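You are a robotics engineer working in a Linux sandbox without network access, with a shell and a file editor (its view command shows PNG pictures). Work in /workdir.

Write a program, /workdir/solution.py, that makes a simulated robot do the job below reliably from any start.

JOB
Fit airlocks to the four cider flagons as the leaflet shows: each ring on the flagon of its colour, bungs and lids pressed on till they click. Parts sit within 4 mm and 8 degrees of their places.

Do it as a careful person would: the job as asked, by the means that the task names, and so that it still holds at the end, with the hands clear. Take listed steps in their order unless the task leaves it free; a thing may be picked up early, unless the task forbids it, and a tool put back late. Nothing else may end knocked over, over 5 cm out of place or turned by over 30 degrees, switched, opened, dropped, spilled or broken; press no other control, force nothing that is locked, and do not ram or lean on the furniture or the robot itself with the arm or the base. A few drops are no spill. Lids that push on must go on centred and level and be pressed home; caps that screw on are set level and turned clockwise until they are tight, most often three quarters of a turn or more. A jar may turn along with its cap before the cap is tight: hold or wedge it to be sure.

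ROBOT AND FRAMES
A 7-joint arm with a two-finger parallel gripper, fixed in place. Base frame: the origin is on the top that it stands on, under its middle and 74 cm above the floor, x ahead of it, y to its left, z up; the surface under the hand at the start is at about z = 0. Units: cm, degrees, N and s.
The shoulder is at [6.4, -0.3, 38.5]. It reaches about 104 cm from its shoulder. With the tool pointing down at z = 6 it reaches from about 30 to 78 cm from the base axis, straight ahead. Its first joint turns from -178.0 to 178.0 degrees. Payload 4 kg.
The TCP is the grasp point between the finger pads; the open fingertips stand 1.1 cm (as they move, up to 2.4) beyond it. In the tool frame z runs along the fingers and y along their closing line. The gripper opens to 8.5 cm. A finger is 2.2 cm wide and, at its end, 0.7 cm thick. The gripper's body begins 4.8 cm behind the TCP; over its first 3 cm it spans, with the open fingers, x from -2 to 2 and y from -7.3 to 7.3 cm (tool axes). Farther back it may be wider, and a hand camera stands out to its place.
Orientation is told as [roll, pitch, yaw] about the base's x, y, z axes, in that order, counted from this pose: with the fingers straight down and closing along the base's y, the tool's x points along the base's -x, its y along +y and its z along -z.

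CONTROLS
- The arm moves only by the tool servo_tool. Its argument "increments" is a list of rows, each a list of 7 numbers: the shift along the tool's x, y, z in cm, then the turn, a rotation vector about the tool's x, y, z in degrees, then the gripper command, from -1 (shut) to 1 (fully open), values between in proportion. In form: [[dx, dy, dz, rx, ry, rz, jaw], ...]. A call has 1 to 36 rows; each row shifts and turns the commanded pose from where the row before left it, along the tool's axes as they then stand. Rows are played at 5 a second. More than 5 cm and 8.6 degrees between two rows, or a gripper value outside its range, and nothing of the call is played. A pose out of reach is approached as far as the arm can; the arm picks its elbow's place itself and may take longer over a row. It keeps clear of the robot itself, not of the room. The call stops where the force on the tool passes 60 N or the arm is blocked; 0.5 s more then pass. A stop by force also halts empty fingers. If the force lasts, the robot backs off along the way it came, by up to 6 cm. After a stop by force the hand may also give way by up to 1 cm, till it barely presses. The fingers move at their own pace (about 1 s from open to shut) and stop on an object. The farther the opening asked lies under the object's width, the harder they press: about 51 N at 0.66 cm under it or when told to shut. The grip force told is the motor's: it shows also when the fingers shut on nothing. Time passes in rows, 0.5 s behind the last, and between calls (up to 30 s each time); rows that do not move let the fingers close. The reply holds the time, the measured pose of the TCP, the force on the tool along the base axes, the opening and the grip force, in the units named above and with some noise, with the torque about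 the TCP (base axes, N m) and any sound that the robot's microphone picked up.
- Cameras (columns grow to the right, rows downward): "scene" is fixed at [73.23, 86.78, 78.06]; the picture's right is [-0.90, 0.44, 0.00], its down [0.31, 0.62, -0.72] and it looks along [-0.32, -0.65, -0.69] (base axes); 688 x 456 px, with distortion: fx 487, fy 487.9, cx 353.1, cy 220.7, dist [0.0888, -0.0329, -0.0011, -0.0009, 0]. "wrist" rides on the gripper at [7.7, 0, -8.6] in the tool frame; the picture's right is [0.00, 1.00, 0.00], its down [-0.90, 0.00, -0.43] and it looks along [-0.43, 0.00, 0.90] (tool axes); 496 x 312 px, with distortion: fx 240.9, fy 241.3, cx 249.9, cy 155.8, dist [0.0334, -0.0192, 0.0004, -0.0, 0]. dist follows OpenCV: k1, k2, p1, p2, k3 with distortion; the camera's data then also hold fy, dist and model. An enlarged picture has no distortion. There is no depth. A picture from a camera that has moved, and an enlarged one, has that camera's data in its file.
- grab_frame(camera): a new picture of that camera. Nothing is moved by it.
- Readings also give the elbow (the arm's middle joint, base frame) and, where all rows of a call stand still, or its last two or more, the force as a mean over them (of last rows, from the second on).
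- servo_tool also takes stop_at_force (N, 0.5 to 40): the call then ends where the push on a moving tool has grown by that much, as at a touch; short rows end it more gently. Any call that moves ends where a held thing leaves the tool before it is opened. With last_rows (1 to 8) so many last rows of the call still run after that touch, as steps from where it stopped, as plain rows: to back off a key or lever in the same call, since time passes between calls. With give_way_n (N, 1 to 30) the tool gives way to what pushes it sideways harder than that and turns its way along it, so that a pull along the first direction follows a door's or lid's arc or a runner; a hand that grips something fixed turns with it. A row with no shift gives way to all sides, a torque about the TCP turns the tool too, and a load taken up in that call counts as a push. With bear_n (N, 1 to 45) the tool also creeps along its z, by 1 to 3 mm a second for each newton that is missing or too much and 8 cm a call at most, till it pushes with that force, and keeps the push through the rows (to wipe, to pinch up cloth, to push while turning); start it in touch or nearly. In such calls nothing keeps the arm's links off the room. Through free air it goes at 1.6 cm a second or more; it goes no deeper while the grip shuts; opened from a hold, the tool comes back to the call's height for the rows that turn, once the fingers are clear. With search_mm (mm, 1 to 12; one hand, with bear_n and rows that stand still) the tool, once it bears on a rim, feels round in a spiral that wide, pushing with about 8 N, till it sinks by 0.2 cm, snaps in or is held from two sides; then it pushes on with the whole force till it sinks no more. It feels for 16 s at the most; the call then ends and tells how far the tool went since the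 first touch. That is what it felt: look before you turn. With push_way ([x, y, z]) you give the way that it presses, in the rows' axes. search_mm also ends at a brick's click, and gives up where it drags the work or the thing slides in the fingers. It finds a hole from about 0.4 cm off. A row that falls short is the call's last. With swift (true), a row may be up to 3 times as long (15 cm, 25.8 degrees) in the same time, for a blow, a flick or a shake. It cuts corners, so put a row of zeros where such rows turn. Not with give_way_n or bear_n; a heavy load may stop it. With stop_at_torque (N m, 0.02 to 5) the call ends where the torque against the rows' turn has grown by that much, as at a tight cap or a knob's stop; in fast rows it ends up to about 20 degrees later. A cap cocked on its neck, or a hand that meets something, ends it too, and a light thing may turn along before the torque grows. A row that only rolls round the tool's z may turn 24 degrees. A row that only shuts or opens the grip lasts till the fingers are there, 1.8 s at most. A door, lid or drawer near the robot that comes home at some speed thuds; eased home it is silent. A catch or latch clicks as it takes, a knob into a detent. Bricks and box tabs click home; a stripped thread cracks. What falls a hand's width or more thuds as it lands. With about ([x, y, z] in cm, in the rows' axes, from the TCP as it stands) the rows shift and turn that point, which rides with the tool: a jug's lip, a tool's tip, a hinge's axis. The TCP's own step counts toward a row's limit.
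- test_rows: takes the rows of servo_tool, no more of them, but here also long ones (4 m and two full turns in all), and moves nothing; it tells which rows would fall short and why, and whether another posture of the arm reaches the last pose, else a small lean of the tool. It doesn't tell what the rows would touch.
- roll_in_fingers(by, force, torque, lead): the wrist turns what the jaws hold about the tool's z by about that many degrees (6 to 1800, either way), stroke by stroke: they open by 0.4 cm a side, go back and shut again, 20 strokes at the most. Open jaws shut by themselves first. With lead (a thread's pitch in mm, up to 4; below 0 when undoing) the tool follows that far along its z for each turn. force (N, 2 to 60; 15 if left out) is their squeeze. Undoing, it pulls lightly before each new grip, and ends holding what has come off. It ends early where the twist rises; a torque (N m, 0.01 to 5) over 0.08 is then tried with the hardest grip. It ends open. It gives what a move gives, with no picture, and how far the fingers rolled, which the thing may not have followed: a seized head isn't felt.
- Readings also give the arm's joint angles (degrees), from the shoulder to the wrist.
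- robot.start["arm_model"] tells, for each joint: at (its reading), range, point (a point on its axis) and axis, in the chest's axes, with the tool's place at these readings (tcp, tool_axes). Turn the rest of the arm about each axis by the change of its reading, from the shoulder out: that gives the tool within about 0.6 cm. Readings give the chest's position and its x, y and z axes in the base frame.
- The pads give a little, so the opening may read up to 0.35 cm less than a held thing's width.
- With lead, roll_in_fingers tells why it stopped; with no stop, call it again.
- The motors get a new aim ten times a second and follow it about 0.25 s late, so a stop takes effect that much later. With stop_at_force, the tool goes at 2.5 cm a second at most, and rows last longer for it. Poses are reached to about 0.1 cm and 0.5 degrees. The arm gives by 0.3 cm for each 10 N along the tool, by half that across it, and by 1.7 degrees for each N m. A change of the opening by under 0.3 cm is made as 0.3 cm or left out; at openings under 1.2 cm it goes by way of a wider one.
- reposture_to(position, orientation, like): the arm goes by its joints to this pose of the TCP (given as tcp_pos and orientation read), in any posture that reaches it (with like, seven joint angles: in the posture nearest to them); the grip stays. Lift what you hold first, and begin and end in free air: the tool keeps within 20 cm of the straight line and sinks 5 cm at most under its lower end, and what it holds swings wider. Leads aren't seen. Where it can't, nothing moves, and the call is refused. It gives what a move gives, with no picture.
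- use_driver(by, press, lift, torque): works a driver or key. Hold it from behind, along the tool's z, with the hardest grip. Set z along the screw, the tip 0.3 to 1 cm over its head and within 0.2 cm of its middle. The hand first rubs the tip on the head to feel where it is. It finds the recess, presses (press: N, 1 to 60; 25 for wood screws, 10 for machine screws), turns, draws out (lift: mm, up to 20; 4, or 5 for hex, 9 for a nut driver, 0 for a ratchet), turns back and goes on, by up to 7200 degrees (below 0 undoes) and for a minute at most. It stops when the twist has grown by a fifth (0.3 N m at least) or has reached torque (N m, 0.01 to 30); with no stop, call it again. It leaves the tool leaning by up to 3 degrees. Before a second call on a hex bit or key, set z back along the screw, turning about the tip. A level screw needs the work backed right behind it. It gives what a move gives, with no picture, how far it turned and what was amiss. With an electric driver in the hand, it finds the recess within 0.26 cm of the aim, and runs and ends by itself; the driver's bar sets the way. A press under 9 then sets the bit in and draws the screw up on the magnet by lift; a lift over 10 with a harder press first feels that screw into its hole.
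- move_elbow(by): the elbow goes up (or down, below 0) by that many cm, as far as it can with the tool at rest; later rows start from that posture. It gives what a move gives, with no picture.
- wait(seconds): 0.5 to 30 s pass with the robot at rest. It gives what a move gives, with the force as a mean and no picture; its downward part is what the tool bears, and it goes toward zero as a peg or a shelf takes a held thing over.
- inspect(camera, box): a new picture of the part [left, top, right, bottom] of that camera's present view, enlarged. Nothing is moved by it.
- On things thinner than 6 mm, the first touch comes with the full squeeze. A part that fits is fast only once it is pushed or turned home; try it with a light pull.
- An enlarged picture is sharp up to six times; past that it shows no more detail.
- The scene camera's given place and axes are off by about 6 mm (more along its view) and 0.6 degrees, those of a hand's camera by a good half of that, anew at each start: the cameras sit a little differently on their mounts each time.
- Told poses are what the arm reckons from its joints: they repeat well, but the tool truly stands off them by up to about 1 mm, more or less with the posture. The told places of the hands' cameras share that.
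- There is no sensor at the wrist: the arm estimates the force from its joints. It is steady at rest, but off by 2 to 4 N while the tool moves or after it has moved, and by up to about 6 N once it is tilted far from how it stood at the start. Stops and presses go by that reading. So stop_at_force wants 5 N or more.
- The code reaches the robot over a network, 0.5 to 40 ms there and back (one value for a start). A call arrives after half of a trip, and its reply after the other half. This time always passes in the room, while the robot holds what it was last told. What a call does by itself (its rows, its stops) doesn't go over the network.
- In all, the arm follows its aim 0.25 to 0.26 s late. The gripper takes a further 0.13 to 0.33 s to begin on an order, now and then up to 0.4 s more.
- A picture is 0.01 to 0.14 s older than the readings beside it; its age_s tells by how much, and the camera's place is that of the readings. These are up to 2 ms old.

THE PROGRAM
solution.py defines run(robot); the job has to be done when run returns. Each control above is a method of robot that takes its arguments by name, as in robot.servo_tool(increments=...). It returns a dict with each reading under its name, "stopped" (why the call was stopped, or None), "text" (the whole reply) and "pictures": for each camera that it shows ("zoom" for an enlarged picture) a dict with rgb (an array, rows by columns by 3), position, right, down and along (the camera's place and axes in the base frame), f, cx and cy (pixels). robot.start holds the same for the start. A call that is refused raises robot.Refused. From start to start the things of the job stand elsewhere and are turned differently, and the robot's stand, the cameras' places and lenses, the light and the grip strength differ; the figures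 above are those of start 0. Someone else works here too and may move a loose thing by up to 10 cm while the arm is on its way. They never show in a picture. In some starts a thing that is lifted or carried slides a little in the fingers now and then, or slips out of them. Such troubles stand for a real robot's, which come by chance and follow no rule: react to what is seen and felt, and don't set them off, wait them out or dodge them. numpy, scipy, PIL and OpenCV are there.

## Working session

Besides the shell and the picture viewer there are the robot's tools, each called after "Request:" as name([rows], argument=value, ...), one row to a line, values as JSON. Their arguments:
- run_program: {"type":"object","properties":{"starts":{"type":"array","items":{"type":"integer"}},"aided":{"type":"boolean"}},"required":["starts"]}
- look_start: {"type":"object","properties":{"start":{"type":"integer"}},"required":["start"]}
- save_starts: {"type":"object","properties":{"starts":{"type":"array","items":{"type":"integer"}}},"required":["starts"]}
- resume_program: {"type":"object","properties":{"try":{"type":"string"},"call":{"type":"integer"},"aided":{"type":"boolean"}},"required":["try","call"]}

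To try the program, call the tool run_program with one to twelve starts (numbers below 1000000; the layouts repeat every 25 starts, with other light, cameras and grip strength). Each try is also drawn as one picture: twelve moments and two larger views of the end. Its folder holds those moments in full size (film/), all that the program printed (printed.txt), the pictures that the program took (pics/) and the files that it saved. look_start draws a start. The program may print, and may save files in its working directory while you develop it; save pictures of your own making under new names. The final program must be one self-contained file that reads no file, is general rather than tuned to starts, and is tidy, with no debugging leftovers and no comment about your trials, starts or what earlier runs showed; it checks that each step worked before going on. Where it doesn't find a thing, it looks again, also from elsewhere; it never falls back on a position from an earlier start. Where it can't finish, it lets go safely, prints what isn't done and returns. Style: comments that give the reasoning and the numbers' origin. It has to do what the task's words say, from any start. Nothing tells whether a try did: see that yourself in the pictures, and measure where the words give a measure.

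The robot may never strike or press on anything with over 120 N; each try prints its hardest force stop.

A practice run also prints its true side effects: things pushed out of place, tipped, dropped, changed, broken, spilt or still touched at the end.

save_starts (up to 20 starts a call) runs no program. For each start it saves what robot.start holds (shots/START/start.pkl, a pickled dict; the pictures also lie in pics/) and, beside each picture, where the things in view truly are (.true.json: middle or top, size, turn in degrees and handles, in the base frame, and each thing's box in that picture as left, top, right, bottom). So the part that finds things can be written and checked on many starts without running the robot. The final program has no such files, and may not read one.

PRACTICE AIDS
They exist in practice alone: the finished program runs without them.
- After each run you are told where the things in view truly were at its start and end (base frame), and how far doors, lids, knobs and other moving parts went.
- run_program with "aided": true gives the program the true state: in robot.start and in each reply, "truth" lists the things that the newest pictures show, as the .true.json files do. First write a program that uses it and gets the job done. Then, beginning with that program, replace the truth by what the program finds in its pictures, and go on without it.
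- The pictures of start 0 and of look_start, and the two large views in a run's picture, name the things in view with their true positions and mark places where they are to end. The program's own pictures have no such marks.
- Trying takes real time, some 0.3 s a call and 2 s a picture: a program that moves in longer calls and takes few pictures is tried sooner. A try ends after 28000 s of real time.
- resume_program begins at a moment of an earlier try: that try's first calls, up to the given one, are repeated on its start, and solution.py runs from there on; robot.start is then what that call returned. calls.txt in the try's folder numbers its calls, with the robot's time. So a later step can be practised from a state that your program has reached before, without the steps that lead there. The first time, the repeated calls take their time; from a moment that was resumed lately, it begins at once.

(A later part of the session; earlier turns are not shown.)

```bash
cd /workdir && sed -n 15,56p src/3_vision.py && cat src/4_bench.py
```

```text
def bench_colour(rgb):
    """The colour of the bench: the commonest weak tint in the middle of a picture that shows mostly bench."""
    height, width = rgb.shape[:2]
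    pixels = rgb[height // 8:, width // 6:-width // 6].reshape(-1, 3) + 4.0
    pixels = pixels[(pixels.min(1) > 50) & (pixels.max(1) < 250)]
    tint = np.log(pixels[:, [0, 2]] / pixels[:, [1]])
    counts, reds, blues = np.histogram2d(*tint.T, bins=70, range=[[-0.3, 0.4], [-0.5, 0.2]])
    i, j = np.unravel_index(ndimage.gaussian_filter(counts, 1.5).argmax(), counts.shape)
    return np.median(pixels[np.hypot(tint[:, 0] - reds[i] - 0.005, tint[:, 1] - blues[j] - 0.005) < 0.04], 0)


def balance(rgb, bench):
    """The picture divided by the colour that the bench has round each place, which evens out light and shade.

    bench is that colour roughly; the pixels that are taken for bench are chosen more strictly each round.
    """
    image = cv2.GaussianBlur(rgb, (0, 0), 0.7) + 4
    small = cv2.resize(image, None, fx=0.25, fy=0.25, interpolation=cv2.INTER_AREA)
    local = usual = np.float32(bench)
    for tolerance in (0.1, 0.06, 0.045):
        red, green, blue = cv2.split(np.log(small / local))
        taken = np.float32((np.hypot(red - green, blue - green) < tolerance) & (np.abs(green) < 8 * tolerance))
        if taken.mean() > 0.1:
            usual = np.median(small[taken > 0], 0)
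        local = ((cv2.GaussianBlur(small * taken[..., None], (0, 0), 6) + 0.02 * usual)
                 / (cv2.GaussianBlur(taken, (0, 0), 6)[..., None] + 0.02))
    return image / cv2.resize(local, image.shape[1::-1])


# Hue, its tolerance, and the least saturation, in balanced pictures; glare pales a colour down to that.
HUES = {"red": (1, 6, 0.25), "orange": (15, 5, 0.33), "glaze": (19, 7, 0.28), "wood": (33, 6, 0.25),
        "yellow": (52, 11, 0.3), "green": (133, 25, 0.2), "blue": (223, 12, 0.36)}


class View:
    """A picture with its camera. error is the camera's true shift (cm) and turn (degrees) in its own axes."""

    def __init__(self, picture, bench, error=np.zeros(6), hand=None):
        self.picture, self.bench = picture, bench
        self.hand = hand  # the fingers as obstacles to the sight, if the camera rides on the hand
# ---------------------------------------------------------------------------------------------------------
# The bench: the fixed things
# ---------------------------------------------------------------------------------------------------------

def facing_arc(view, colour, places, radius, z):
    """The mean of a colour over the side of a level circle that faces the camera, for many middles (x, y)."""
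    towards = view.eye[:2] - places
    a = np.arctan2(towards[..., 1], towards[..., 0])[..., None] + np.radians([-60, -30, 0, 30, 60])
    points = np.stack([places[..., :1] + radius * np.cos(a), places[..., 1:] + radius * np.sin(a), z + 0 * a], -1)
    return sample(view.colour(colour), view.project(points)).mean(-1)


def find_row(views):
    """The row of flagons, roughly: its middle, its bearing, and how plainly it was seen (0 to 1).

    A flagon is a coloured band under a glazed shoulder and neck; the row is four of these, each with another
    colour, at the tray's pitch.
    """
    step = 0.6
    places = np.stack(np.meshgrid(np.arange(-20, 100, step), np.arange(-80, 80, step), indexing="ij"), -1)
    maps = 0
    for view in views:
        glaze = np.mean([facing_arc(view, "glaze", places, r, z) for r, z in ((4.2, 8.6), (3, 10), (1.9, 11.5))], 0)
        bands = np.stack([facing_arc(view, c, places, *BAND) for c in RING_COLOURS], -1)
        maps = maps + glaze[..., None] * (0.15 + bands) / len(views)
    maps = cv2.dilate(maps.astype(np.float32), np.ones((2, 2)))
    best = (0.0, np.zeros(2), 0.0)
    for bearing in np.arange(0, 180, 1.5):
        shifts = np.round((np.arange(4)[:, None] - 1.5) * FLAGON_PITCH / step * turn("z", bearing)[:2, 0]).astype(int)
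        slots = [np.roll(maps, -shift, (0, 1)) for shift in shifts]
        i = np.unravel_index(sum(np.sqrt(slot.max(-1)) for slot in slots).argmax(), maps.shape[:2])
        score = max(np.mean([np.sqrt(slot[i][c]) for slot, c in zip(slots, order)]) for order in permutations(range(4)))
        best = max(best, (float(score), places[i] - step / 2, bearing), key=lambda b: b[0])
    return best[1], best[2], best[0]


def row_places(middle, bearing):
    return np.r_[middle[:2], 0] + (np.arange(4)[:, None] - 1.5) * FLAGON_PITCH * turn("z", bearing)[:, 0]


def find_necks(view, middle, bearing):
    """The four flagons' places from a picture from above, given the row to within 4 cm and 6 degrees."""
    steps = np.arange(-4, 4.01, 0.1)
    shifts = np.column_stack(grid(steps, steps, [0]))
    best = (0.0, None)
    for turned in np.arange(-6, 6.1, 0.75):
        places = row_places(middle, bearing + turned)
        scores = np.mean([outline(NECK, view, p, np.eye(3)).score(p, np.eye(3), shifts, 1.0) for p in places], 0)
        best = max(best, (float(scores.max()), places + shifts[scores.argmax()]), key=lambda b: b[0])
    return best[1], best[0]


def border(corners):
    """The edges of a flat thing with these corners: points on them, and their directions there."""
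    corners = np.array(corners, float)
    sides = np.roll(corners, -1, 0) - corners
    steps = np.linspace(0.04, 0.96, 24)
    return (corners[:, None] + steps[:, None] * sides[:, None]).reshape(-1, 3), np.repeat(unit(sides), len(steps), 0)


def seen_border(view, corners, origin, frame):
    points, tangents = border(corners)
    seen = ~hidden(view, origin + points @ frame.T)
    return Outline(view, points[seen], tangents[seen])


def search_border(view, corners, middle, reach, bearings):
    """The place and bearing, near those given, at which a flat thing's edges fit a view best, and their score."""
    edges, pixel = Outline(view, *border(corners)), 1 / view.scale(middle)
    for blur in (3.0, 1.2):
        steps = np.arange(-reach, reach + 1e-6, 1.2 * blur * pixel)
        shifts = np.column_stack(grid(steps, steps, [0]))
        scores = np.array([edges.score(middle, turn("z", bearing), shifts, blur) for bearing in bearings])
        i, j = np.unravel_index(scores.argmax(), scores.shape)
        middle, reach, bearings = middle + shifts[j], 8 * pixel, bearings[i] + np.arange(-3, 3.1, 0.5)
    return middle, bearings[len(bearings) // 2], float(scores.max())


def refine_border(views, corners, middle, bearing):
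    """The place and bearing of a flat thing, fitted to all the pictures that show a good part of its edges."""
    outlines = [seen_border(view, corners, middle, turn("z", bearing)) for view in views]
    outlines = [o for o in outlines if len(o.points) > 15]
    if not outlines:
        return middle, bearing
    x, _ = fit_edges(outlines, lambda x: [(np.r_[x[:2], 0], turn("z", x[2]))] * len(outlines),
                     np.r_[middle[:2], bearing], [1.5, 1.5, 2], reaches=(12, 7, 3))
    return np.r_[x[:2], 0], x[2]


def find_leaflet(view, middle, bearing):
    """The middle of the leaflet's foot, its bearing and its score; it faces the row from one side or the other."""
    return max((search_border(view, LEAFLET, np.r_[middle[:2], 0] - 25 * turn("z", side)[:, 1], 16,
                              side + np.arange(-12, 13, 3.0)) for side in (bearing, bearing + 180)), key=lambda f: f[2])


def find_block(view, middle, bearing):
    """The same for the wooden block: the squarest patch of bare wood beside the tray."""
    steps = np.arange(-50, 50.1, 1.0)
    offsets = np.column_stack(grid(steps, steps, [0]))
    offsets = offsets[(np.abs(offsets[:, 0]) > TRAY[0] + 4) | (np.abs(offsets[:, 1]) > TRAY[1] + 4)]
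    places = np.r_[middle[:2], 0] + offsets @ turn("z", bearing).T
    top = np.column_stack(grid([-4, -1.5, 1.5, 4], [-4, -1.5, 1.5, 4], [BLOCK_TOP]))
    points, tangents = border(BLOCK)
    normals = Outline(view, points, tangents).pixels(np.r_[middle[:2], 0], turn("z", bearing))[1]
    edges = view.edge(view.project(places[:, None] + points @ turn("z", bearing).T), normals, 3.0).mean(1)
    wood = sample(np.maximum(view.colour("wood"), view.colour("yellow")), view.project(places[:, None] + top)).mean(1)
    likely = places[np.argsort(-(0.5 + wood) * edges)[:4]]
    return max((search_border(view, BLOCK, p, 2, bearing + np.arange(-45, 45, 5.0)) for p in likely), key=lambda f: f[2])


def read_bands(views, places):
    """The colour of each flagon's band: of all ways to deal out the four colours, the one that fits best."""
    votes = np.zeros((4, 4))
    for view, (i, place) in product(views, enumerate(places)):
        band = place + BAND[1] * UP + (FLAGON_RADIUS + 0.5) * unit((view.eye - place) * [1, 1, 0])
        if 25 < angle_between(view.eye - band, UP) and not hidden(view, band[None])[0]:
            votes[i] += [facing_arc(view, c, place[:2], *BAND) for c in RING_COLOURS]
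    order = max(permutations(range(4)), key=lambda order: np.sqrt(votes[range(4), order]).sum())
    return [RING_COLOURS[c] for c in order]


def calibrate(views, marks):
    """The camera's error and the true places of upright things (shape, origin), from pictures from many sides.

    Only the middles of their outlines count, so the result doesn't hang on their radii.
    """
    level, sights = np.eye(3), []
    for view, (i, (shape, origin)) in product(views, enumerate(marks)):
        top = origin + shape.height * UP
        if view.frames(view.project(top), 1.2 * shape.radius * view.scale(top)) and angle_between(view.eye - top, UP) < 55:
            found, score = best_shift(shape, view, origin, level, 0.9)
            if score > 0.4:
                x, (share,) = fit_edges([outline(shape, view, found, level)], lambda x: [(np.r_[x, origin[2]], level)],
                                        found[:2], [1, 1], reaches=(1.5, 1.5))
                if share > 0.6:
                    sights.append((view, i, view.project(np.r_[x, top[2]])))
    tops = np.array([origin + shape.height * UP for shape, origin in marks])

    def residuals(x):
        for view in views:
            view.correct(x[:6])
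        moved = tops + np.c_[x[7:].reshape(-1, 2), np.full(len(tops), x[6])]
        # A middle is measured to about 0.25 px. The mount is told to about 0.4 cm and degrees, heights to 0.1 cm.
        misses = np.ravel([view.project(moved[i]) - pixel for view, i, pixel in sights]) / 0.25
        return np.r_[np.sign(misses) * np.sqrt(2 * np.log1p(misses ** 2 / 2)), x[:6] / 0.4, x[6] / 0.1, x[7:] / 1.0]

    x = least_squares(residuals, np.zeros(7 + 2 * len(marks))).x
    residuals(x)
    return x[:6], [origin + np.r_[shift, 0] for (_, origin), shift in zip(marks, x[7:].reshape(-1, 2))]
```

```bash
cd /workdir && cat src/5_parts.py
```

```text
# ---------------------------------------------------------------------------------------------------------
# The parts, and what is known of the whole bench
# ---------------------------------------------------------------------------------------------------------

# Scores: parts in plain sight get about 1, those in glare or shade down to 0.6, chance finds seldom more than that.
LIKELY, SURE = 0.58, 0.8
ENLARGED = 20  # pixels to the cm: wide pictures show fewer, enlarged ones more
BADGE_SLOPE = 0.36  # plain plastic shows about half of this slope, the seam and the dots two to four times it


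@dataclass(eq=False)
class Part:
    """A part as last seen: origin is the middle of its foot."""
    shape: Shape
    colour: str
    origin: np.ndarray
    axis: np.ndarray
    score: float = 0.0  # how plainly it was seen, 0 to 1
    detail: float = 0.0  # pixels to the cm in the best picture of it
    certain: bool = False  # whether it is beyond doubt that it is this part, and which way up it lies
    tries: int = 0  # how often the hand has gone for it
    span: float = 0.0  # its width between the fingers, in a hold

    def __str__(self):
        return f"{self.colour} ring" if self.shape is RING else self.shape.name

    @property
    def tilt(self):
        return angle_between(self.axis, UP)

    @property
    def upright(self):
        return self.axis[2] > 0.99

    @property
    def frame(self):
        return frame_of(self.axis)

    @property
    def middle(self):
        return self.origin + self.axis * self.shape.height / 2

    @property
    def ground(self):
        """The point under its middle that is level with its lowest point."""
        ends = (*self.shape.rims, (0, 0), (0, self.shape.height))
        lowest = min(z * self.axis[2] - radius * np.hypot(*self.axis[:2]) for radius, z in ends)
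        return np.r_[self.middle[:2], self.origin[2] + lowest]

    def placed(self, points):
        """Points that are told in its own frame."""
        return self.origin + points @ self.frame.T

    @property
    def marks(self):
        return self.placed(circles(self.shape.marks, 10))

    @property
    def body(self):
        """The part as an obstacle."""
        if abs(self.axis[2]) > 0.99:
            ends = [sorted(self.origin[2] + self.axis[2] * np.array(wall[1:])) for wall in self.shape.walls]
            return Obstacles([(*self.origin[:2], wall[0], *z) for wall, z in zip(self.shape.walls, ends)])
        return Obstacles([], [(self.origin + self.axis * (low + high) / 2, self.frame, np.r_[r, r, (high - low) / 2])
                              for r, low, high in self.shape.walls])

    @property
    def balls(self):
        """Balls (x, y, z, radius) that fill its walls."""
        points = circles([(r - 0.45, z) for r, low, high in self.shape.walls
                          for z in np.linspace(low + 0.45, high - 0.45, 2 + int((high - low) / 3))], 10)
        return np.c_[self.placed(points), np.full(len(points), 0.5)]

    def moved(self, origin, axis=None):
        return replace(self, origin=origin, axis=self.axis if axis is None else axis)

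    def carried(self, pos, axes):
        """A part that is told in the tool frame, in the base frame."""
        return self.moved(pos + axes @ self.origin, axes @ self.axis)

    def held(self, pos, axes):
        """The inverse of carried()."""
        return self.moved((self.origin - pos) @ axes, self.axis @ axes)

    def laid(self, ground, axis):
        """The part with that axis, resting over that point."""
        return self.moved(self.origin + ground - self.moved(self.origin, axis).ground, axis)

    def flipped(self):
        return self.moved(self.origin + self.axis * self.shape.height, -self.axis)

    def overlaps(self, other):
        """Whether the two take up the same room, so that only one of them can be there."""
        core = np.vstack([(self.marks + self.middle) / 2, self.middle])
        return other.body.distance(core).min() < 0 or np.linalg.norm(self.middle - other.middle) < 1.9

    def spill(self, view, others):
        """How much of its colour a picture shows just outside the part, where there should be none."""
        skin = self.placed(circles([(r + 0.7, z) for r, low, high in self.shape.walls
                                    for z in (low - 0.3, (low + high) / 2, high + 0.3)], 16))
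        halo = skin[cv2.convexHull(np.float32(view.project(skin)), returnPoints=False).ravel()]
        halo = halo[~hidden(view, halo, others)]
        colour = view.colour(self.colour if self.colour in HUES else "plastic")
        return sample(colour, view.project(halo)).sum() / max(len(halo), 1)

    def shows_in(self, view, others):
        """Whether a picture should show nearly all of it."""
        rim = self.middle + circles([(self.shape.radius, 0)], 8)
        return hidden(view, np.vstack([self.marks, rim]), others).mean() < 0.15

    def badge_in(self, view, others):
        """Above 0 if an enlarged picture shows the pattern by its top, below 0 if that place is seen to be plain."""
        local = circles(self.shape.badge, 60)
        points, on_top = self.placed(local), local[0, 2] == self.shape.height
        normals = self.axis if on_top else unit(local * [1, 1, 0]) @ self.frame.T
        seen = points[((unit(view.eye - points) * normals).sum(1) > 0.45) & ~hidden(view, points, others)]
        if len(seen) < 15:
            return 0.0
        xx, _, yy = sample(view.slopes(1.0), view.project(seen)).T
        return np.log(np.percentile(np.sqrt(xx + yy), 88) / BADGE_SLOPE)

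    def sought(self, view, reach, others):
        """The part, shifted over the bench by up to reach to where its edges and its colour fit a picture best."""
        marks = self.marks[~hidden(view, self.marks)] - self.origin

        def fill(origin, shifts):
            colour = sample(view.colour(self.colour), view.shifted(origin + marks, shifts))
            return 0.2 + 0.8 * colour.sum(1) / max(len(marks), 1)

        origin, score = best_shift(self.shape, view, self.origin, self.frame, reach, others, fill)
        score *= (1 - self.moved(origin).spill(view, others)) / self.shape.plainness
        return replace(self, origin=origin, score=score, detail=view.scale(self.middle))


def measure(part, view, others, ways, pivot, spread, shape=None, squash=np.eye(3)):
    """A part's pose fitted to an enlarged picture, and the share of its outline that was found there.

    It may shift along the three ways, and turn at the pivot about the last of them and about the line square to
    that and to its axis; spread tells how far for each of these five. The first two shifts and the first turn
    are searched that far, the rest is only refined. squash is what a grip does to a soft part.
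    """
    shape, side = shape or part.shape, unit(np.cross(ways[2], part.axis) + 1e-6 * ways[0])

    def pose(x):
        turned = Rotation.from_rotvec(x[3] * ways[2] + x[4] * side, degrees=True).as_matrix()
        return pivot + x[:3] @ ways + turned @ (part.origin - pivot), squash @ turned @ part.frame

    def refined(x, rounds):
        for reaches in rounds:  # what is hidden is worked out anew in between
            edges = outline(shape, view, *pose(x), others)
            if len(edges.points) < 20:
                return 0.0, x
            x, (share,) = fit_edges([edges], lambda x: [pose(x)], x, spread, reaches)
        return share, x

    searched = []
    for angle in 3.0 * np.arange(-(spread[3] // 3), spread[3] // 3 + 1):
        origin, frame = pose(np.array([0, 0, 0, angle, 0]))
        found, score = best_shift(shape, view, origin, frame, spread[0], others, ways=ways[:2])
        searched.append((score, np.r_[ways @ (found - origin), angle, 0]))
    # A round thing's many edges lie close together and a fit can catch on the wrong ones, so it is begun from the
    # best finds and from where the part is expected. Of fits that are about as good, the one nearest that wins.
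    starts = [x for _, x in sorted(searched, key=lambda f: -f[0])[:4]]
    starts += [np.r_[shift, 0, 0, 0] for shift in 0.13 * np.array([(0, 0), (1, 0), (-1, 0), (0, 1), (0, -1)])]
    fits = [refined(x, ((11, 7, 4.5), (3, 2, 2))) for x in starts] + [refined(x, ((4, 3), (2, 2))) for x in starts[:5]]
    share, x = max(fits, key=lambda f: f[0] - 0.1 * np.linalg.norm(f[1] / np.maximum(spread, 0.3)))
    origin, frame = pose(x)
    return part.moved(origin, unit(frame[:, 2])), share


def directions(tilts, step):
    """Axes at these angles from upright, about step degrees apart all round."""
    counts = [max(round(360 * np.sin(np.radians(tilt)) / step), 1) for tilt in tilts]
    return [axis for tilt, count in zip(tilts, counts)
            for axis in turn("z", np.arange(count) * 360 / count) @ turn("y", tilt) @ UP]


def recognise(part, wide, close, others):
    """How a part lies, whichever way that is, from wide and enlarged pictures from two sides.

    Its score is then the share of its outline that the enlarged pictures show.
    """
    shape = part.shape

    def tried(ground, axis, reach):
        found = part.laid(ground, axis).sought(wide[0], reach, others)
        return replace(found, score=found.score + sum(found.sought(view, 0.4, others).score for view in wide[1:]))

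    def refined(guess):
        """A part that can rest at this tilt is kept at it; any other leans on something, at a tilt of its own."""
        rests = min(abs(guess.tilt - tilt) for tilt in shape.tilts) < 1
        side = across(guess.axis)[0]
        nods = [0] if rests else [0, -7, 7]
        guess = max((tried(guess.ground, turn("z", by) @ rotation(nod * side) @ guess.axis, 0.5)
                     for by, nod in product((0, -4, 4, -8, 8), nods)), key=lambda p: p.score)

        def poses(x):
            axis = turn("z", x[3]) @ rotation(x[4] * side) @ guess.axis
            frame = swing(guess.axis, axis) @ guess.frame
            return [(guess.laid(guess.ground + x[:3], axis).origin, frame)] * len(close)

        x, spread = np.zeros(5), (0.4, 0.4, 0.5 if part.ground[2] > 1 else 0.05, 4, 0.2 if rests else 4)
        for reaches in ((9, 6, 4), (3, 2, 2)):
            edges = [outline(shape, view, *pose, others) for view, pose in zip(close, poses(x))]
            x, shares = fit_edges(edges, poses, x, spread, reaches)
        origin, frame = poses(x)[0]
        return replace(guess, origin=origin, axis=frame[:, 2], score=np.mean(shares) - (0 if rests else 0.06))

    leaning = [tilt for tilt in range(15, max(shape.tilts), 20) if min(abs(tilt - t) for t in shape.tilts) > 5]
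    guesses = []
    for tilts, count in [([tilt], 3) for tilt in shape.tilts] + [(leaning, 4)]:
        guesses += sorted((tried(part.ground, axis, 1.8) for axis in directions(tilts, 18)),
                          key=lambda p: -p.score)[:count]
    best = max(map(refined, guesses), key=lambda p: p.score)
    note('rec',max(g.score for g in guesses)/len(wide),[round(float(best.sought(v,.3,others).score),2) for v in wide],[round(float(q.badge_in(v,others)),1) for q in (best,best.flipped()) for v in close] if shape.badge else '')
    if shape.badge:
        best = max(best, refined(best.flipped()), key=lambda p: sum(p.badge_in(view, others) for view in close))
    return replace(best, detail=2 * ENLARGED, certain=True)


def spot(view, known, fixtures, missing):
    """The parts in a picture, other than the known ones: each patch of a part's colour is tried for that part.

    For the colours in `missing`, poorer finds count too, and so do those on top of the tray or the block.
    """
    scale = view.focal[0] / view.eye[2]
    seeds = []
    for shape in PARTS:
        for colour in shape.colours:
            patch = cv2.GaussianBlur(view.colour(colour), (0, 0), (0.7 if shape is RING else 0.5) * shape.radius * scale)
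            peaks = (patch > 0.15) & (patch >= cv2.dilate(patch, np.ones((int(2 * scale) | 1,) * 2)))
            labels, count = ndimage.label(peaks)
            seeds += [(shape, colour, np.array(p[::-1]))
                      for p in ndimage.center_of_mass(peaks, labels, range(1, count + 1))]
    found = []
    for shape, colour, pixel in seeds:
        ray = view.rays(pixel)[0]
        if ray[2] > -0.45:
            continue
        line = view.eye + ray * (np.arange(0.3, 22, 0.4)[:, None] - view.eye[2]) / ray[2]
        if any(part.body.distance(line).min() < 0.3 for part in known):
            continue
        level = 0.0
        if hidden(view, line[2:3], fixtures)[0]:
            level = line[fixtures.distance(line) < 0, 2].max(initial=0.0) + 0.2
            if colour not in missing or not BLOCK_TOP - 0.3 < level < TRAY[2] + 0.3:
                continue
        tries = []
        for axis in directions(shape.tilts, 20):
            part = Part(shape, colour, np.zeros(3), UP).laid(level * UP, axis)
            middle = part.marks.mean(0)
            part = part.moved(part.origin + view.on_level(pixel, middle[2])[0] - middle)
            tries.append(part.sought(view, 0.9 * shape.radius, fixtures))
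            tries[-1].score *= 1.0 if part.upright else 0.9  # of many tries, one fits by chance
            if tries[0].score > SURE or len(tries) > 8 and max(t.score for t in tries) < 0.13:
                break
        best = max(tries, key=lambda t: t.score)
        if abs(best.axis[2]) < 0.5 and best.score > 0.25:
            tries = [best.laid(best.ground, axis) for axis in turn("z", range(-12, 13, 4)) @ best.axis]
            best = max((t.sought(view, 0.5, fixtures) for t in tries), key=lambda t: t.score)
            best.score *= 0.9
        found.append(best)
    parts = []
    for part in sorted(found, key=lambda p: -p.score):
        rivals = sum((p.body for p in parts), Obstacles())
        # Half of an upright part is enough to know it by; but a piece of anything fits one of the other poses.
        shown = (hidden(view, part.marks, fixtures + rivals).mean() < 0.5
                 and (part.upright or part.colour in missing or part.shows_in(view, fixtures)))
        free = fixtures.distance(part.middle) > 0 and not any(part.overlaps(p) for p in parts + known)
        enough = 0.6 * LIKELY if part.colour in missing else LIKELY
        if part.score > enough and shown and free and np.linalg.norm(part.middle - SHOULDER) < ARM_REACH:
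            parts.append(part)
    return parts


@dataclass(eq=False)
class Flagon:
    colour: str
    place: np.ndarray
    fitted: list = field(default_factory=list)


class Bench:
    """Where things are. The loose parts are kept up to date from every wide picture."""

    def __init__(self, middle, bearing, leaflet, block):
        self.flagons = [Flagon("", place) for place in row_places(middle, bearing)]
        self.leaflet, self.block = leaflet, block  # each a place and a bearing
        self.loose = []
        self.dismissed = []  # finds that a close look showed to be no parts
        self.felt = Obstacles()  # where the fingers met something that the pictures didn't show

    @property
    def row(self):
        """The tray's middle and axes."""
        places = np.array([f.place for f in self.flagons])
        return places.mean(0), turn("z", np.degrees(np.arctan2(*(places[3] - places[0])[1::-1])))

    def fixtures(self, without=None):
        """All that isn't loose; of one flagon the neck and what is fitted to it may be left out."""
        middle, axes = self.row
        foot, facing = self.leaflet[0], turn("z", self.leaflet[1])
        boxes = [*((middle + tray * UP / 2, axes, tray * [1, 1, 0.5]) for tray in (TRAY, TRAY_FOOT)),
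                 (self.block[0] + BLOCK_TOP * UP / 2, turn("z", self.block[1]), np.array([6.1, 6.1, BLOCK_TOP / 2])),
                 (foot + facing @ [0, -7.8, 13.0], facing @ turn("x", -60), np.array([21.3, 15.4, 0.5])),
                 (foot + facing @ [0, -10, 0], facing, np.array([21.3, 10, 0.3])),  # the leaflet's base
                 (foot + facing @ [0, -36, 50], facing, np.array([200, 10, 150]))]  # the wall, a little behind that
        solid = STAND + Obstacles([], boxes)
        for flagon in self.flagons:
            steps = [(FLAGON_RADIUS, 9.0), (3.6, 9.8)] + ([] if flagon is without else [(2.6, 10.3), (1.9, NECK_TOP)])
            solid += Obstacles([(*flagon.place[:2], radius, 0, top) for radius, top in steps])
            solid = sum((part.body for part in flagon.fitted if flagon is not without), solid)
        return solid

    def obstacles(self, without=None):
        """Everything but the top of one flagon, or but one part and the top of the flagon that it sits on."""
        flagon = without
        if isinstance(without, Part):
            flagon = next((f for f in self.flagons if np.hypot(*(f.place - without.middle)[:2]) < 2.5), None)
        return sum((part.body for part in self.loose if part is not without), self.fixtures(flagon) + self.felt)

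    def free_places(self):
        """Places on the bench with room for the hand all round, at an easy reach; the best come first."""
        middle, axes = self.row
        places = middle + np.column_stack(grid(np.arange(-44, 45, 4.0), np.arange(-16, 25, 4.0), [0])) @ axes.T
        room = np.minimum(self.obstacles().distance(places + 2 * UP), self.fixtures().distance(places + 9 * UP) - 3)
        merit = np.minimum(room, 13) - 0.2 * np.abs(np.linalg.norm(places, axis=1) - 50)
        chosen = []
        for i in np.argsort(-merit):
            if room[i] > 6 and all(np.linalg.norm(places[i] - place) > 15 for place in chosen):
                chosen.append(places[i])
        return chosen

    def airspace(self):
        """What to keep clear of on the way: parts get moved, so a cup may stand anywhere."""
        return self.fixtures() + Obstacles([(0, 0, 200, 0, CUP.height)])

    def update(self, view, missing=()):
        """Checks the loose parts against a wide picture: those that have gone are struck off, new ones are added."""
        doubted = []
        for part in self.loose:
            others = self.obstacles(part)
            detail = view.scale(part.middle) * max(unit(view.eye - part.middle)[2], 0)
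            if detail > min(0.5 * part.detail, 5) and part.shows_in(view, others):
                again = part.sought(view, 0.8, others)
                # What an enlarged picture has shown is given up only if hardly anything of it is left.
                if again.score < (0.5 * LIKELY if part.detail > ENLARGED else SURE):
                    doubted.append((part, again))
                if again.score > LIKELY and again.detail > 0.9 * part.detail:
                    part.origin, part.score, part.detail = again.origin, again.score, again.detail
        known = [p for p in self.loose if all(p is not part for part, _ in doubted)]
        new = spot(view, known + self.dismissed, self.fixtures(), missing)
        for part, again in doubted:
            rivals = [p for p in new if p.overlaps(part) or hidden(view, part.marks, p.body).mean() > 0.5]
            likely = again.score > 0.7 * LIKELY or part.colour in missing and again.score > 0.5 * LIKELY
            if likely and all(again.score > p.score - 0.08 for p in rivals):
                known.append(part)
                new = [p for p in new if p not in rivals]
        self.loose = known + new
```

```bash
cd /workdir && cat src/6_plan.py && sed -n 1,250p src/7_job.py
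```

```text
# ---------------------------------------------------------------------------------------------------------
# Grasps. The fingers close across a part's wall, so a grasp is told by one angle: the slant of the fingers
# against the part's axis. The same slant has to suit both where the part lies and where it goes.
# ---------------------------------------------------------------------------------------------------------

OVER_ALL = CUP.height + 2.0  # over this height the fingers and their load meet no loose part
SPINS = np.arange(0, 360, 7.5)


@dataclass
class Reach:
    """A pose of the tool at a part, and the straight way by which the hand comes and goes."""
    cost: float
    pos: np.ndarray
    axes: np.ndarray
    back: np.ndarray  # from pos to the other end of that way
    opening: float
    spin: float


def holds(part):
    """The ways to hold a part: each the part as it would sit in the tool frame, and a cost."""
    shape, found = part.shape, []
    radius, low, high = shape.walls[0]
    for slant, aside in product(np.arange(-180, 180, 7.5), (0, -0.5, 0.5)):
        tilt, sine = abs(abs(slant) - part.tilt), np.sin(np.radians(slant))
        if tilt > 65 or aside * sine > 0.01:
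            continue
        # The pads are 2.2 wide: a slanted one is set back till its leading corner is where a straight one ends,
        # and reaches 0.85 past the part's axis. Where room is short, they may hold it up to 0.5 off their middle.
        z = shape.reach + 1.1 * abs(sine) if abs(slant) <= 90 else min(high - 0.25, low + 3) - 1.1 * abs(sine)
        axes = tool_axes(0, slant)
        pos = np.array([0.85 * sine + aside, 0, z]) - fingertip(2 * radius) * axes[:, 2]
        # Upright is best. With a slant above 0 the camera hangs low and sees the work flatly.
        cost = (slant / 30) ** 2 + (tilt / 30) ** 2 + max(slant, 0) / 25 + 0.02 * abs(slant) + 3 * abs(aside)
        found.append((replace(part.moved(np.zeros(3), UP), span=2 * radius).held(pos, axes), cost))
    return found


def makeshift_holds(part):
    """Holds that only serve to lift a lying part out of a tight spot: end to end, or a cup by its stem."""
    found = []
    for side, depth in product((1, -1), (0.6, 0.15)) if abs(part.axis[2]) < 0.5 else ():
        if part.shape is CUP:
            span, axis, z = 2 * CUP.walls[1][0], np.array([side, 0.0, 0.0]), 1.2
        else:
            span, axis, z = part.shape.height, np.array([0.0, side, 0.0]), part.shape.height / 2
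        origin = (fingertip(span) - depth) * UP - z * axis
        found.append((replace(part, origin=origin, axis=axis, span=span), 16 - 3 * depth))
    return found


def tool_poses(held, part, spins):
    """The poses of the tool that bring a held part to the pose of `part`, for each spin about its axis."""
    side = unit(np.cross([0.0, 1.0, 0.0] if abs(held.axis[1]) < 0.7 else UP, held.axis))
    axes = part.frame @ turn("z", spins) @ np.array([side, np.cross(held.axis, side), held.axis])
    return part.origin - axes @ held.origin, axes


def lowest_tip(pos, axes, opening):
    """The height of the fingertips' lowest corner."""
    corners = np.column_stack(grid([-1.1, 1.1], [-opening / 2 - 0.7, opening / 2 + 0.7], [fingertip(opening)]))
    return pos[..., 2] + (axes[..., 2, :] @ corners.T).min(-1)


def best_reach(held, part, obstacles, now, rise=None, spins=SPINS):
    """The best way to bring the hand to a part, or a held part to its place; None if there is none.

    The way leads straight up by `rise` if that is given; else, up or back along the fingers, over all parts.
    """
    width = held.span
    pos, axes = tool_poses(held, part, spins)
    q = posture(pos, axes)
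    fit = reachable(q) & (lowest_tip(pos, axes, width) > 0.12) & (lowest_tip(pos, axes, width + 1.2) > 0.12)
    pos, axes, q, spins = pos[fit], axes[fit], q[fit], np.array(spins)[fit]
    if not len(pos):
        return None
    # Near a straight wrist, or near a joint's end, small corrections need large turns of the joints.
    ease = (0.002 * np.abs(q - now).sum(1) + 0.06 * np.maximum(20 - np.abs(q[:, 5]), 0)
            + 0.05 * np.maximum(12 - np.minimum(q - JOINT_LOW, JOINT_HIGH - q)[:, [0, 1, 3, 4, 5, 6]].min(1), 0))
    ease += part.tries * (1 + np.sin(np.radians(3 * spins + 137 * part.tries))) / 2  # each new try from another side
    ways = [np.tile(UP, (len(pos), 1))] + ([] if rise else [-axes[..., 2]])
    best = None
    for way in ways:
        climb = rise or OVER_ALL - np.minimum(lowest_tip(pos, axes, width), part.balls[:, 2].min() - 0.5)
        back = way * (climb / np.maximum(way[:, 2], 0.35))[:, None]
        shifts = back[:, None] * np.linspace(0, 1, 8)[:, None] ** 1.5
        stops, turns = pos[:, None] + shifts, np.repeat(axes[:, None], 8, 1)
        # A part may stand as close to other things as it likes, so long as it doesn't get closer on its way.
        room = obstacles.near(part.middle, 20).distance(part.balls[:, :3] + shifts[:, :, None]).min(-1) - 0.5
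        usable = ((room > np.minimum(room[:, :1] - 0.15, 0.4)).all(1) & (room[:, 0] > -0.4) & (way[:, 2] > 0.35)
                  & reachable(posture(stops, turns)).all(1))
        for spare in (2.0, 1.3, 0.8):
            least = ease + 1.5 * (2.0 - spare) + 0.2 * (1 - way[:, 2])
            left = np.flatnonzero(usable & (least < (best.cost if best else np.inf)))
            if len(left):
                gap = obstacles.clearance(stops[left], turns[left], width + spare).min(1)
                tightness = 2.5 * np.maximum(1.3 - gap, 0) + 12 * np.maximum(0.5 - gap, 0)
                cost = np.where(gap > 0.1, least[left] + tightness, np.inf)
                if cost.min() < (best.cost if best else np.inf):
                    i = left[cost.argmin()]
                    best = Reach(cost.min(), pos[i], axes[i], back[i], width + spare, spins[i])
    return best


def best_grasp(part, choice, obstacles, now, onward):
    """The cost, the hold and the reach that are best for a part; onward(hold) is the cost of going on, or inf."""
    best = (np.inf, None, None)
    for held, cost in sorted(choice, key=lambda hold: hold[1]):
        if cost >= best[0]:
            break
        reach = best_reach(held, part, obstacles, now)
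        if reach and cost + reach.cost < best[0]:
            best = min(best, (cost + reach.cost + onward(held), held, reach), key=lambda b: b[0])
    return best


# ---------------------------------------------------------------------------------------------------------
# The job
# ---------------------------------------------------------------------------------------------------------

def takes(flagon, part):
    """Whether a part is the one that a flagon needs next."""
    return len(flagon.fitted) == PARTS.index(part.shape) and (part.shape is not RING or part.colour == flagon.colour)


def sits(part, flagon, proud):
    """Whether a part is centred and level on a flagon, as the job asks, and at most that far over its seat."""
    off = part.middle - flagon.place - (part.shape.seat + part.shape.height / 2) * UP
    if part.shape is BELL:  # it has play in its cup, and its top alone shows little of its slope and height
        return np.hypot(*off[:2]) < 0.6 and off[2] < proud + 0.5
    return np.hypot(*off[:2]) < 0.4 and off[2] < proud and part.tilt < 8


def core(flagon):
    """The neck with the bung in it, as what hides a part that goes round or into them."""
    return sum((p.body for p in flagon.fitted if p.shape is BUNG), Obstacles([(*flagon.place[:2], 1.85, 0, NECK_TOP)]))


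class Fitter:
    """Does the job, and keeps track of what is done."""

    def __init__(self, robot):
        self.arm = Arm(robot)
        self.eyes = Eyes(robot, self.arm)
        self.bench = None
        self.held = None  # the part in the fingers, in the tool frame
        self.missed = None  # where the hand was when a part went missing

    @property
    def now(self):
        return posture(self.arm.pos, self.arm.axes)

    # ----- Finding things -----

    def find_rig(self):
        """The tray, the leaflet and the block, roughly, from the fixed camera."""
        view = View(self.arm.robot.start["pictures"]["scene"], self.eyes.bench["scene"])
        middle, bearing, plain = find_row([view])
        leaflet = find_leaflet(view, middle, bearing)
        block = find_block(view, middle, bearing)
        note('rig',plain,leaflet[2],block[2])
        self.bench = Bench(middle, leaflet[1] + (bearing - leaflet[1] + 90) % 180 - 90, leaflet[:2], block[:2])

    def look_from(self, u, v, z, distance, lean=0, bearing=None):
        """A list with a wide picture of a place that is told in the tray's frame; empty if the hand can't get there."""
        middle, axes = self.bench.row
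        there = self.eyes.go_and_face(middle + axes @ [u, v, z], distance, self.bench, lean, bearing)
        return [self.eyes.wide()] if there else []

    def survey(self):
        """Measures the camera's mount and the fixed things, reads the flagons' colours and finds the parts."""
        bench = self.bench
        middle, axes = bench.row
        bearing = np.degrees(np.arctan2(axes[1, 0], axes[0, 0]))
        views = self.look_from(0, 0, NECK_TOP, 26)
        places, plain = find_necks(views[0], middle, bearing)
        note('necks',plain)
        for flagon, place in zip(bench.flagons, places):
            flagon.place = place
        # The camera's mount shows in pictures of the necks from all sides; the slanted ones also show the bands.
        for u, distance, lean, side in ((-8, 20, 0, 90), (0, 26, 42, -90), (8, 20, 0, -90), (0, 24, 0, 0),
                                        (0, 26, 35, 180), (0, 22, 0, 180)):
            views += self.look_from(u, 0, NECK_TOP, distance, lean, bearing + side)
        for u, v in ((-36, 17), (-12, 19), (12, 19), (36, 17), (36, -17), (12, -14), (-12, -14), (-36, -17)):
            views += self.look_from(u, v, 0, 38)
        self.eyes.error, places = calibrate(views, [(NECK, place) for place in places])
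        bench.leaflet = refine_border(views, LEAFLET, *bench.leaflet)
        bench.block = refine_border(views, BLOCK, *bench.block)
        for flagon, place, colour in zip(bench.flagons, places, read_bands(views, places)):
            flagon.place, flagon.colour = place, colour
        for view in views:
            bench.update(view)
        for part in bench.loose:
            part.certain = part.upright and part.score > LIKELY + 0.1
        marks = [(p.shape, p.origin) for p in bench.loose if p.upright and p.shape is not CUP]
        self.eyes.error, places = calibrate(views, [(NECK, place) for place in places] + marks)
        for flagon, place in zip(bench.flagons, places):
            flagon.place = place

    def examine(self, part):
        """Finds out from near, from above and from aside, whether a loose part is there and how it lies."""
        bench, wide, close = self.bench, [], []
        for lean in (0, 40):
            if self.eyes.go_and_face(part.middle, 19, bench, lean):
                wide.append(self.eyes.wide())
                if not close:
                    bench.update(wide[0], [part.colour])
                    same = [p for p in bench.loose if p.colour == part.colour and not p.certain
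                            and np.linalg.norm(p.middle - part.middle) < 4]
                    part = min(same, key=lambda p: np.linalg.norm(p.middle - part.middle), default=part)
                close.append(self.eyes.close(part.middle, np.hypot(part.shape.radius, part.shape.height / 2) + 1.3))
        bench.loose = [p for p in bench.loose if p is not part]
        seen = recognise(part, wide, close, bench.fixtures()) if close else None
        note('examine',part,part.middle,part.tilt,part.score,'->',*([seen.middle,seen.tilt,seen.score] if seen else []),data=(part,seen or part))
        if seen and seen.score > 0.5:
            bench.loose = [p for p in bench.loose if p.colour != part.colour or not p.overlaps(seen)] + [seen]
        else:
            bench.dismissed.append(part)

    def sights(self, start):
        """Targets and leans with which the camera sees all of the bench that is within reach, from start outward."""
        middle, axes = self.bench.row
        found = []
        for lean, shift in ((0, 0), (40, 9)):  # the second round looks between the first one's targets
            places = middle + np.column_stack(grid(np.arange(-54 + shift, 55, 18), np.arange(-30 + shift, 60, 17), [0])) @ axes.T
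            # The robot's plate overhangs the bench; what lies under its edge shows only to a slanted sight.
            places = np.vstack([places, [(14, -12, 0), (15, 3, 0), (14, 18, 0), (3, -18, 0)] if lean else [start * [1, 1, 0]]])
            places = places[np.linalg.norm(places - SHOULDER * [1, 1, 0], axis=1) < 88]
            found += [(place, lean) for place in sorted(places, key=lambda place: np.linalg.norm(place - start))]
        return found

    def search(self, colours, count):
        """The loose parts of these colours, each one certain.

        If fewer than count are known, it looks round where one went missing; if none is known then, all over.
        """
        bench = self.bench
        start, nearby = (self.arm.pos, 0) if self.missed is None else (self.missed, 7)
        bench.dismissed, self.missed = [], None
        for i, (target, lean) in enumerate(self.sights(start)):
            for _ in range(8):
                doubtful = [p for p in bench.loose if p.colour in colours and not p.certain]
                if doubtful and sum(p.colour in colours and p.certain for p in bench.loose) < count:
                    self.examine(max(doubtful, key=lambda p: p.score))
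            if sum(p.colour in colours and p.certain for p in bench.loose) >= (count if i < nearby else 1):
                break
            note('search',target)
            if self.eyes.go_and_face(target, 30, bench, lean):
                bench.update(self.eyes.wide(), colours)
        bench.dismissed = []
        bench.loose = [p for p in bench.loose if p.certain or p.score > LIKELY]
        return [p for p in bench.loose if p.colour in colours and p.certain]

    # ----- Planning -----

    def reach_flagon(self, held, flagon, spins=SPINS):
        """The best way to bring a held part down on a flagon, if there is one."""
        shape = held.shape
        goal = held.moved(flagon.place + shape.release * UP, UP)
        return best_reach(held, goal, self.bench.obstacles(flagon), self.now, shape.entry - shape.release + 4.5, spins)

    def best_flagon(self, held):
        """The cost of reaching the easiest of the flagons that take a held part, and that flagon."""
        reaches = [(self.reach_flagon(held, flagon), flagon) for flagon in self.bench.flagons if takes(flagon, held)]
        return min([(r.cost, f) for r, f in reaches if r], key=lambda c: c[0], default=(np.inf, None))

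    def direct(self, part):
        """The best grasp of those that also suit a flagon; there the fingers don't come from below."""
        choice = [(held, cost) for held, cost in holds(part) if held.axis[2] < 0.1]
        return best_grasp(part, choice, self.bench.obstacles(part), self.now, lambda held: self.best_flagon(held)[0])

    def berths(self, part):
        """Ways to put a part down on the bench, each with the cost of going on from there."""
        due = any(takes(flagon, part) for flagon in self.bench.flagons)
        berths = [replace(part, tries=0).laid(place, axis) for place in self.bench.free_places()[:3]
                  for axis in directions(part.shape.tilts, 45)]
        # From where no grasp suits a flagon, it takes one more turn on the bench.
        return [(berth, min(self.direct(berth)[0], 60) if due else berth.tilt / 5) for berth in berths]

    def best_berth(self, held, berths):
        """The cost of the easiest of the berths, that berth, and the way to it."""
        obstacles, best = self.bench.obstacles(), (np.inf, None, None)
        for berth, cost in sorted(berths, key=lambda b: b[1]):
            reach = best_reach(held, berth, obstacles, self.now) if cost < best[0] else None
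            if reach and cost + reach.cost < best[0]:
                best = (cost + reach.cost, berth, reach)
        return best

    # ----- Picking up and putting down -----

    def look_at_part(self, part):
        """Measures a loose part from over it, and checks that it lies as it is thought to."""
        bench, view = self.bench, self.eyes.close(part.balls[:, :3], 1.6)
        seen, share = measure(part, view, bench.obstacles(part), np.eye(3), part.middle,
                              (0.7, 0.7, 0.001, 12 if abs(part.axis[2]) < 0.9 else 0.01, 0.01))
        note('hover',part,part.origin,seen.origin-part.origin,seen.axis,share,seen.badge_in(view,None) if part.shape.badge else '')
        if share < 0.5 or part.shape is LID and seen.badge_in(view, None) < -0.2:
            part.certain, part.detail = False, 0.0
            raise Trouble(f"the {part} isn't as it was seen before")
        part.origin, part.axis, part.detail = seen.origin, seen.axis, 2 * ENLARGED

    def pick(self, part, held, reach):
        """Takes a loose part, after a last look from over it."""
        arm, bench = self.arm, self.bench
        part.tries += 1
        arm.opening = reach.opening
        arm.travel(reach.pos + reach.back, reach.axes, bench.airspace())
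        bench.update(self.eyes.wide())
        if part not in bench.loose:
            raise Trouble(f"the {part} isn't where it was seen before")
        self.look_at_part(part)
        reach = best_reach(held, part, bench.obstacles(part), self.now, spins=[reach.spin])
        if reach is None:
            raise Trouble(f"there is less room round the {part} than it seemed")
        arm.opening = reach.opening
        arm.settle(reach.pos + reach.back, reach.axes, 0.25)
        near = reach.pos + unit(reach.back) * (part.shape.height - part.shape.reach + 0.6)
        touched = arm.line(near, step=0.5, rest=0, stop_at_force=7) or arm.line(reach.pos, step=0.3, stop_at_force=7)
        if touched:
            y, z = arm.width / 2 + 0.35, fingertip(arm.width)
            bench.felt += Obstacles([(*tip[:2], 0.2, 0, tip[2]) for tip in arm.pos + [(0, -y, z), (0, y, z)] @ arm.axes.T])
        else:
            arm.grip(held.span - part.shape.squeeze)
        note('grip',touched,held.axis,arm.pos-reach.pos,arm.width,arm.reply['finger_force'],arm.force)
        if touched or not arm.grips or arm.width > held.span + 0.35:
            arm.grip(reach.opening)
            arm.line(reach.pos + reach.back)
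            part.certain, part.detail = False, 0.0
            bench.update(self.eyes.wide())
            raise Trouble(f"the fingers met something by the {part}" if touched else f"the fingers didn't get the {part}")
        bench.loose.remove(part)
        self.held = replace(part.held(arm.pos, arm.axes), span=held.span)
        self.held.origin[1] -= self.held.middle[1]  # the fingers centre it
        arm.load = self.held.balls
        arm.follow([(reach.pos + 0.6 * UP, reach.axes), (reach.pos + reach.back, reach.axes)], step=1.5)

    def see_held(self, others=None):
        """Measures how the part sits in the fingers now: it may have slid along the pads or turned between them."""
        arm, part = self.arm, self.held.carried(self.arm.pos, self.arm.axes)
        view = self.eyes.close(part.balls[:, :3], 1.3)
        pads = arm.pos + arm.axes[:, 2] * (fingertip(arm.width) - 0.6)
        # The rubber bung gives in the grip; unsquashed, it reads 0.05 under its width.
        pressed = min(arm.width / (part.span - 0.05), 1) if part.shape is BUNG else 1
        squash = arm.axes @ np.diag([1, pressed, 1]) @ arm.axes.T
        for spread in ((0.9, 0.9, 0.15, 15, 0.3), (2.0, 2.0, 0.15, 45, 0.3)):
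            seen, share = measure(part, view, others, arm.axes.T[[0, 2, 1]], pads, spread, squash=squash)
            note('held',part,seen.held(arm.pos,arm.axes).origin-self.held.origin,angle_between(seen.axis,part.axis),share,arm.width,data=(self.held,seen))
            if share > 0.55:
                self.held = seen.held(arm.pos, arm.axes)
                arm.load = self.held.balls
                return

    def let_go(self, opening, retreat):
        """Opens the fingers and takes the hand away; gives the part as it was left."""
        part, self.held = self.held.carried(self.arm.pos, self.arm.axes), None
        self.arm.grip(opening)
        self.arm.line(retreat)
        return replace(part, score=1.0, detail=0.0, certain=False)

    def put_down(self, berths):
        """Sets the held part on the bench, to take it anew or to have it out of the way."""
        arm, bench = self.arm, self.bench
        self.see_held()
        _, berth, reach = self.best_berth(self.held, berths)
        if berth is None:
            raise Trouble(f"there is no place to put the {self.held} down")
```

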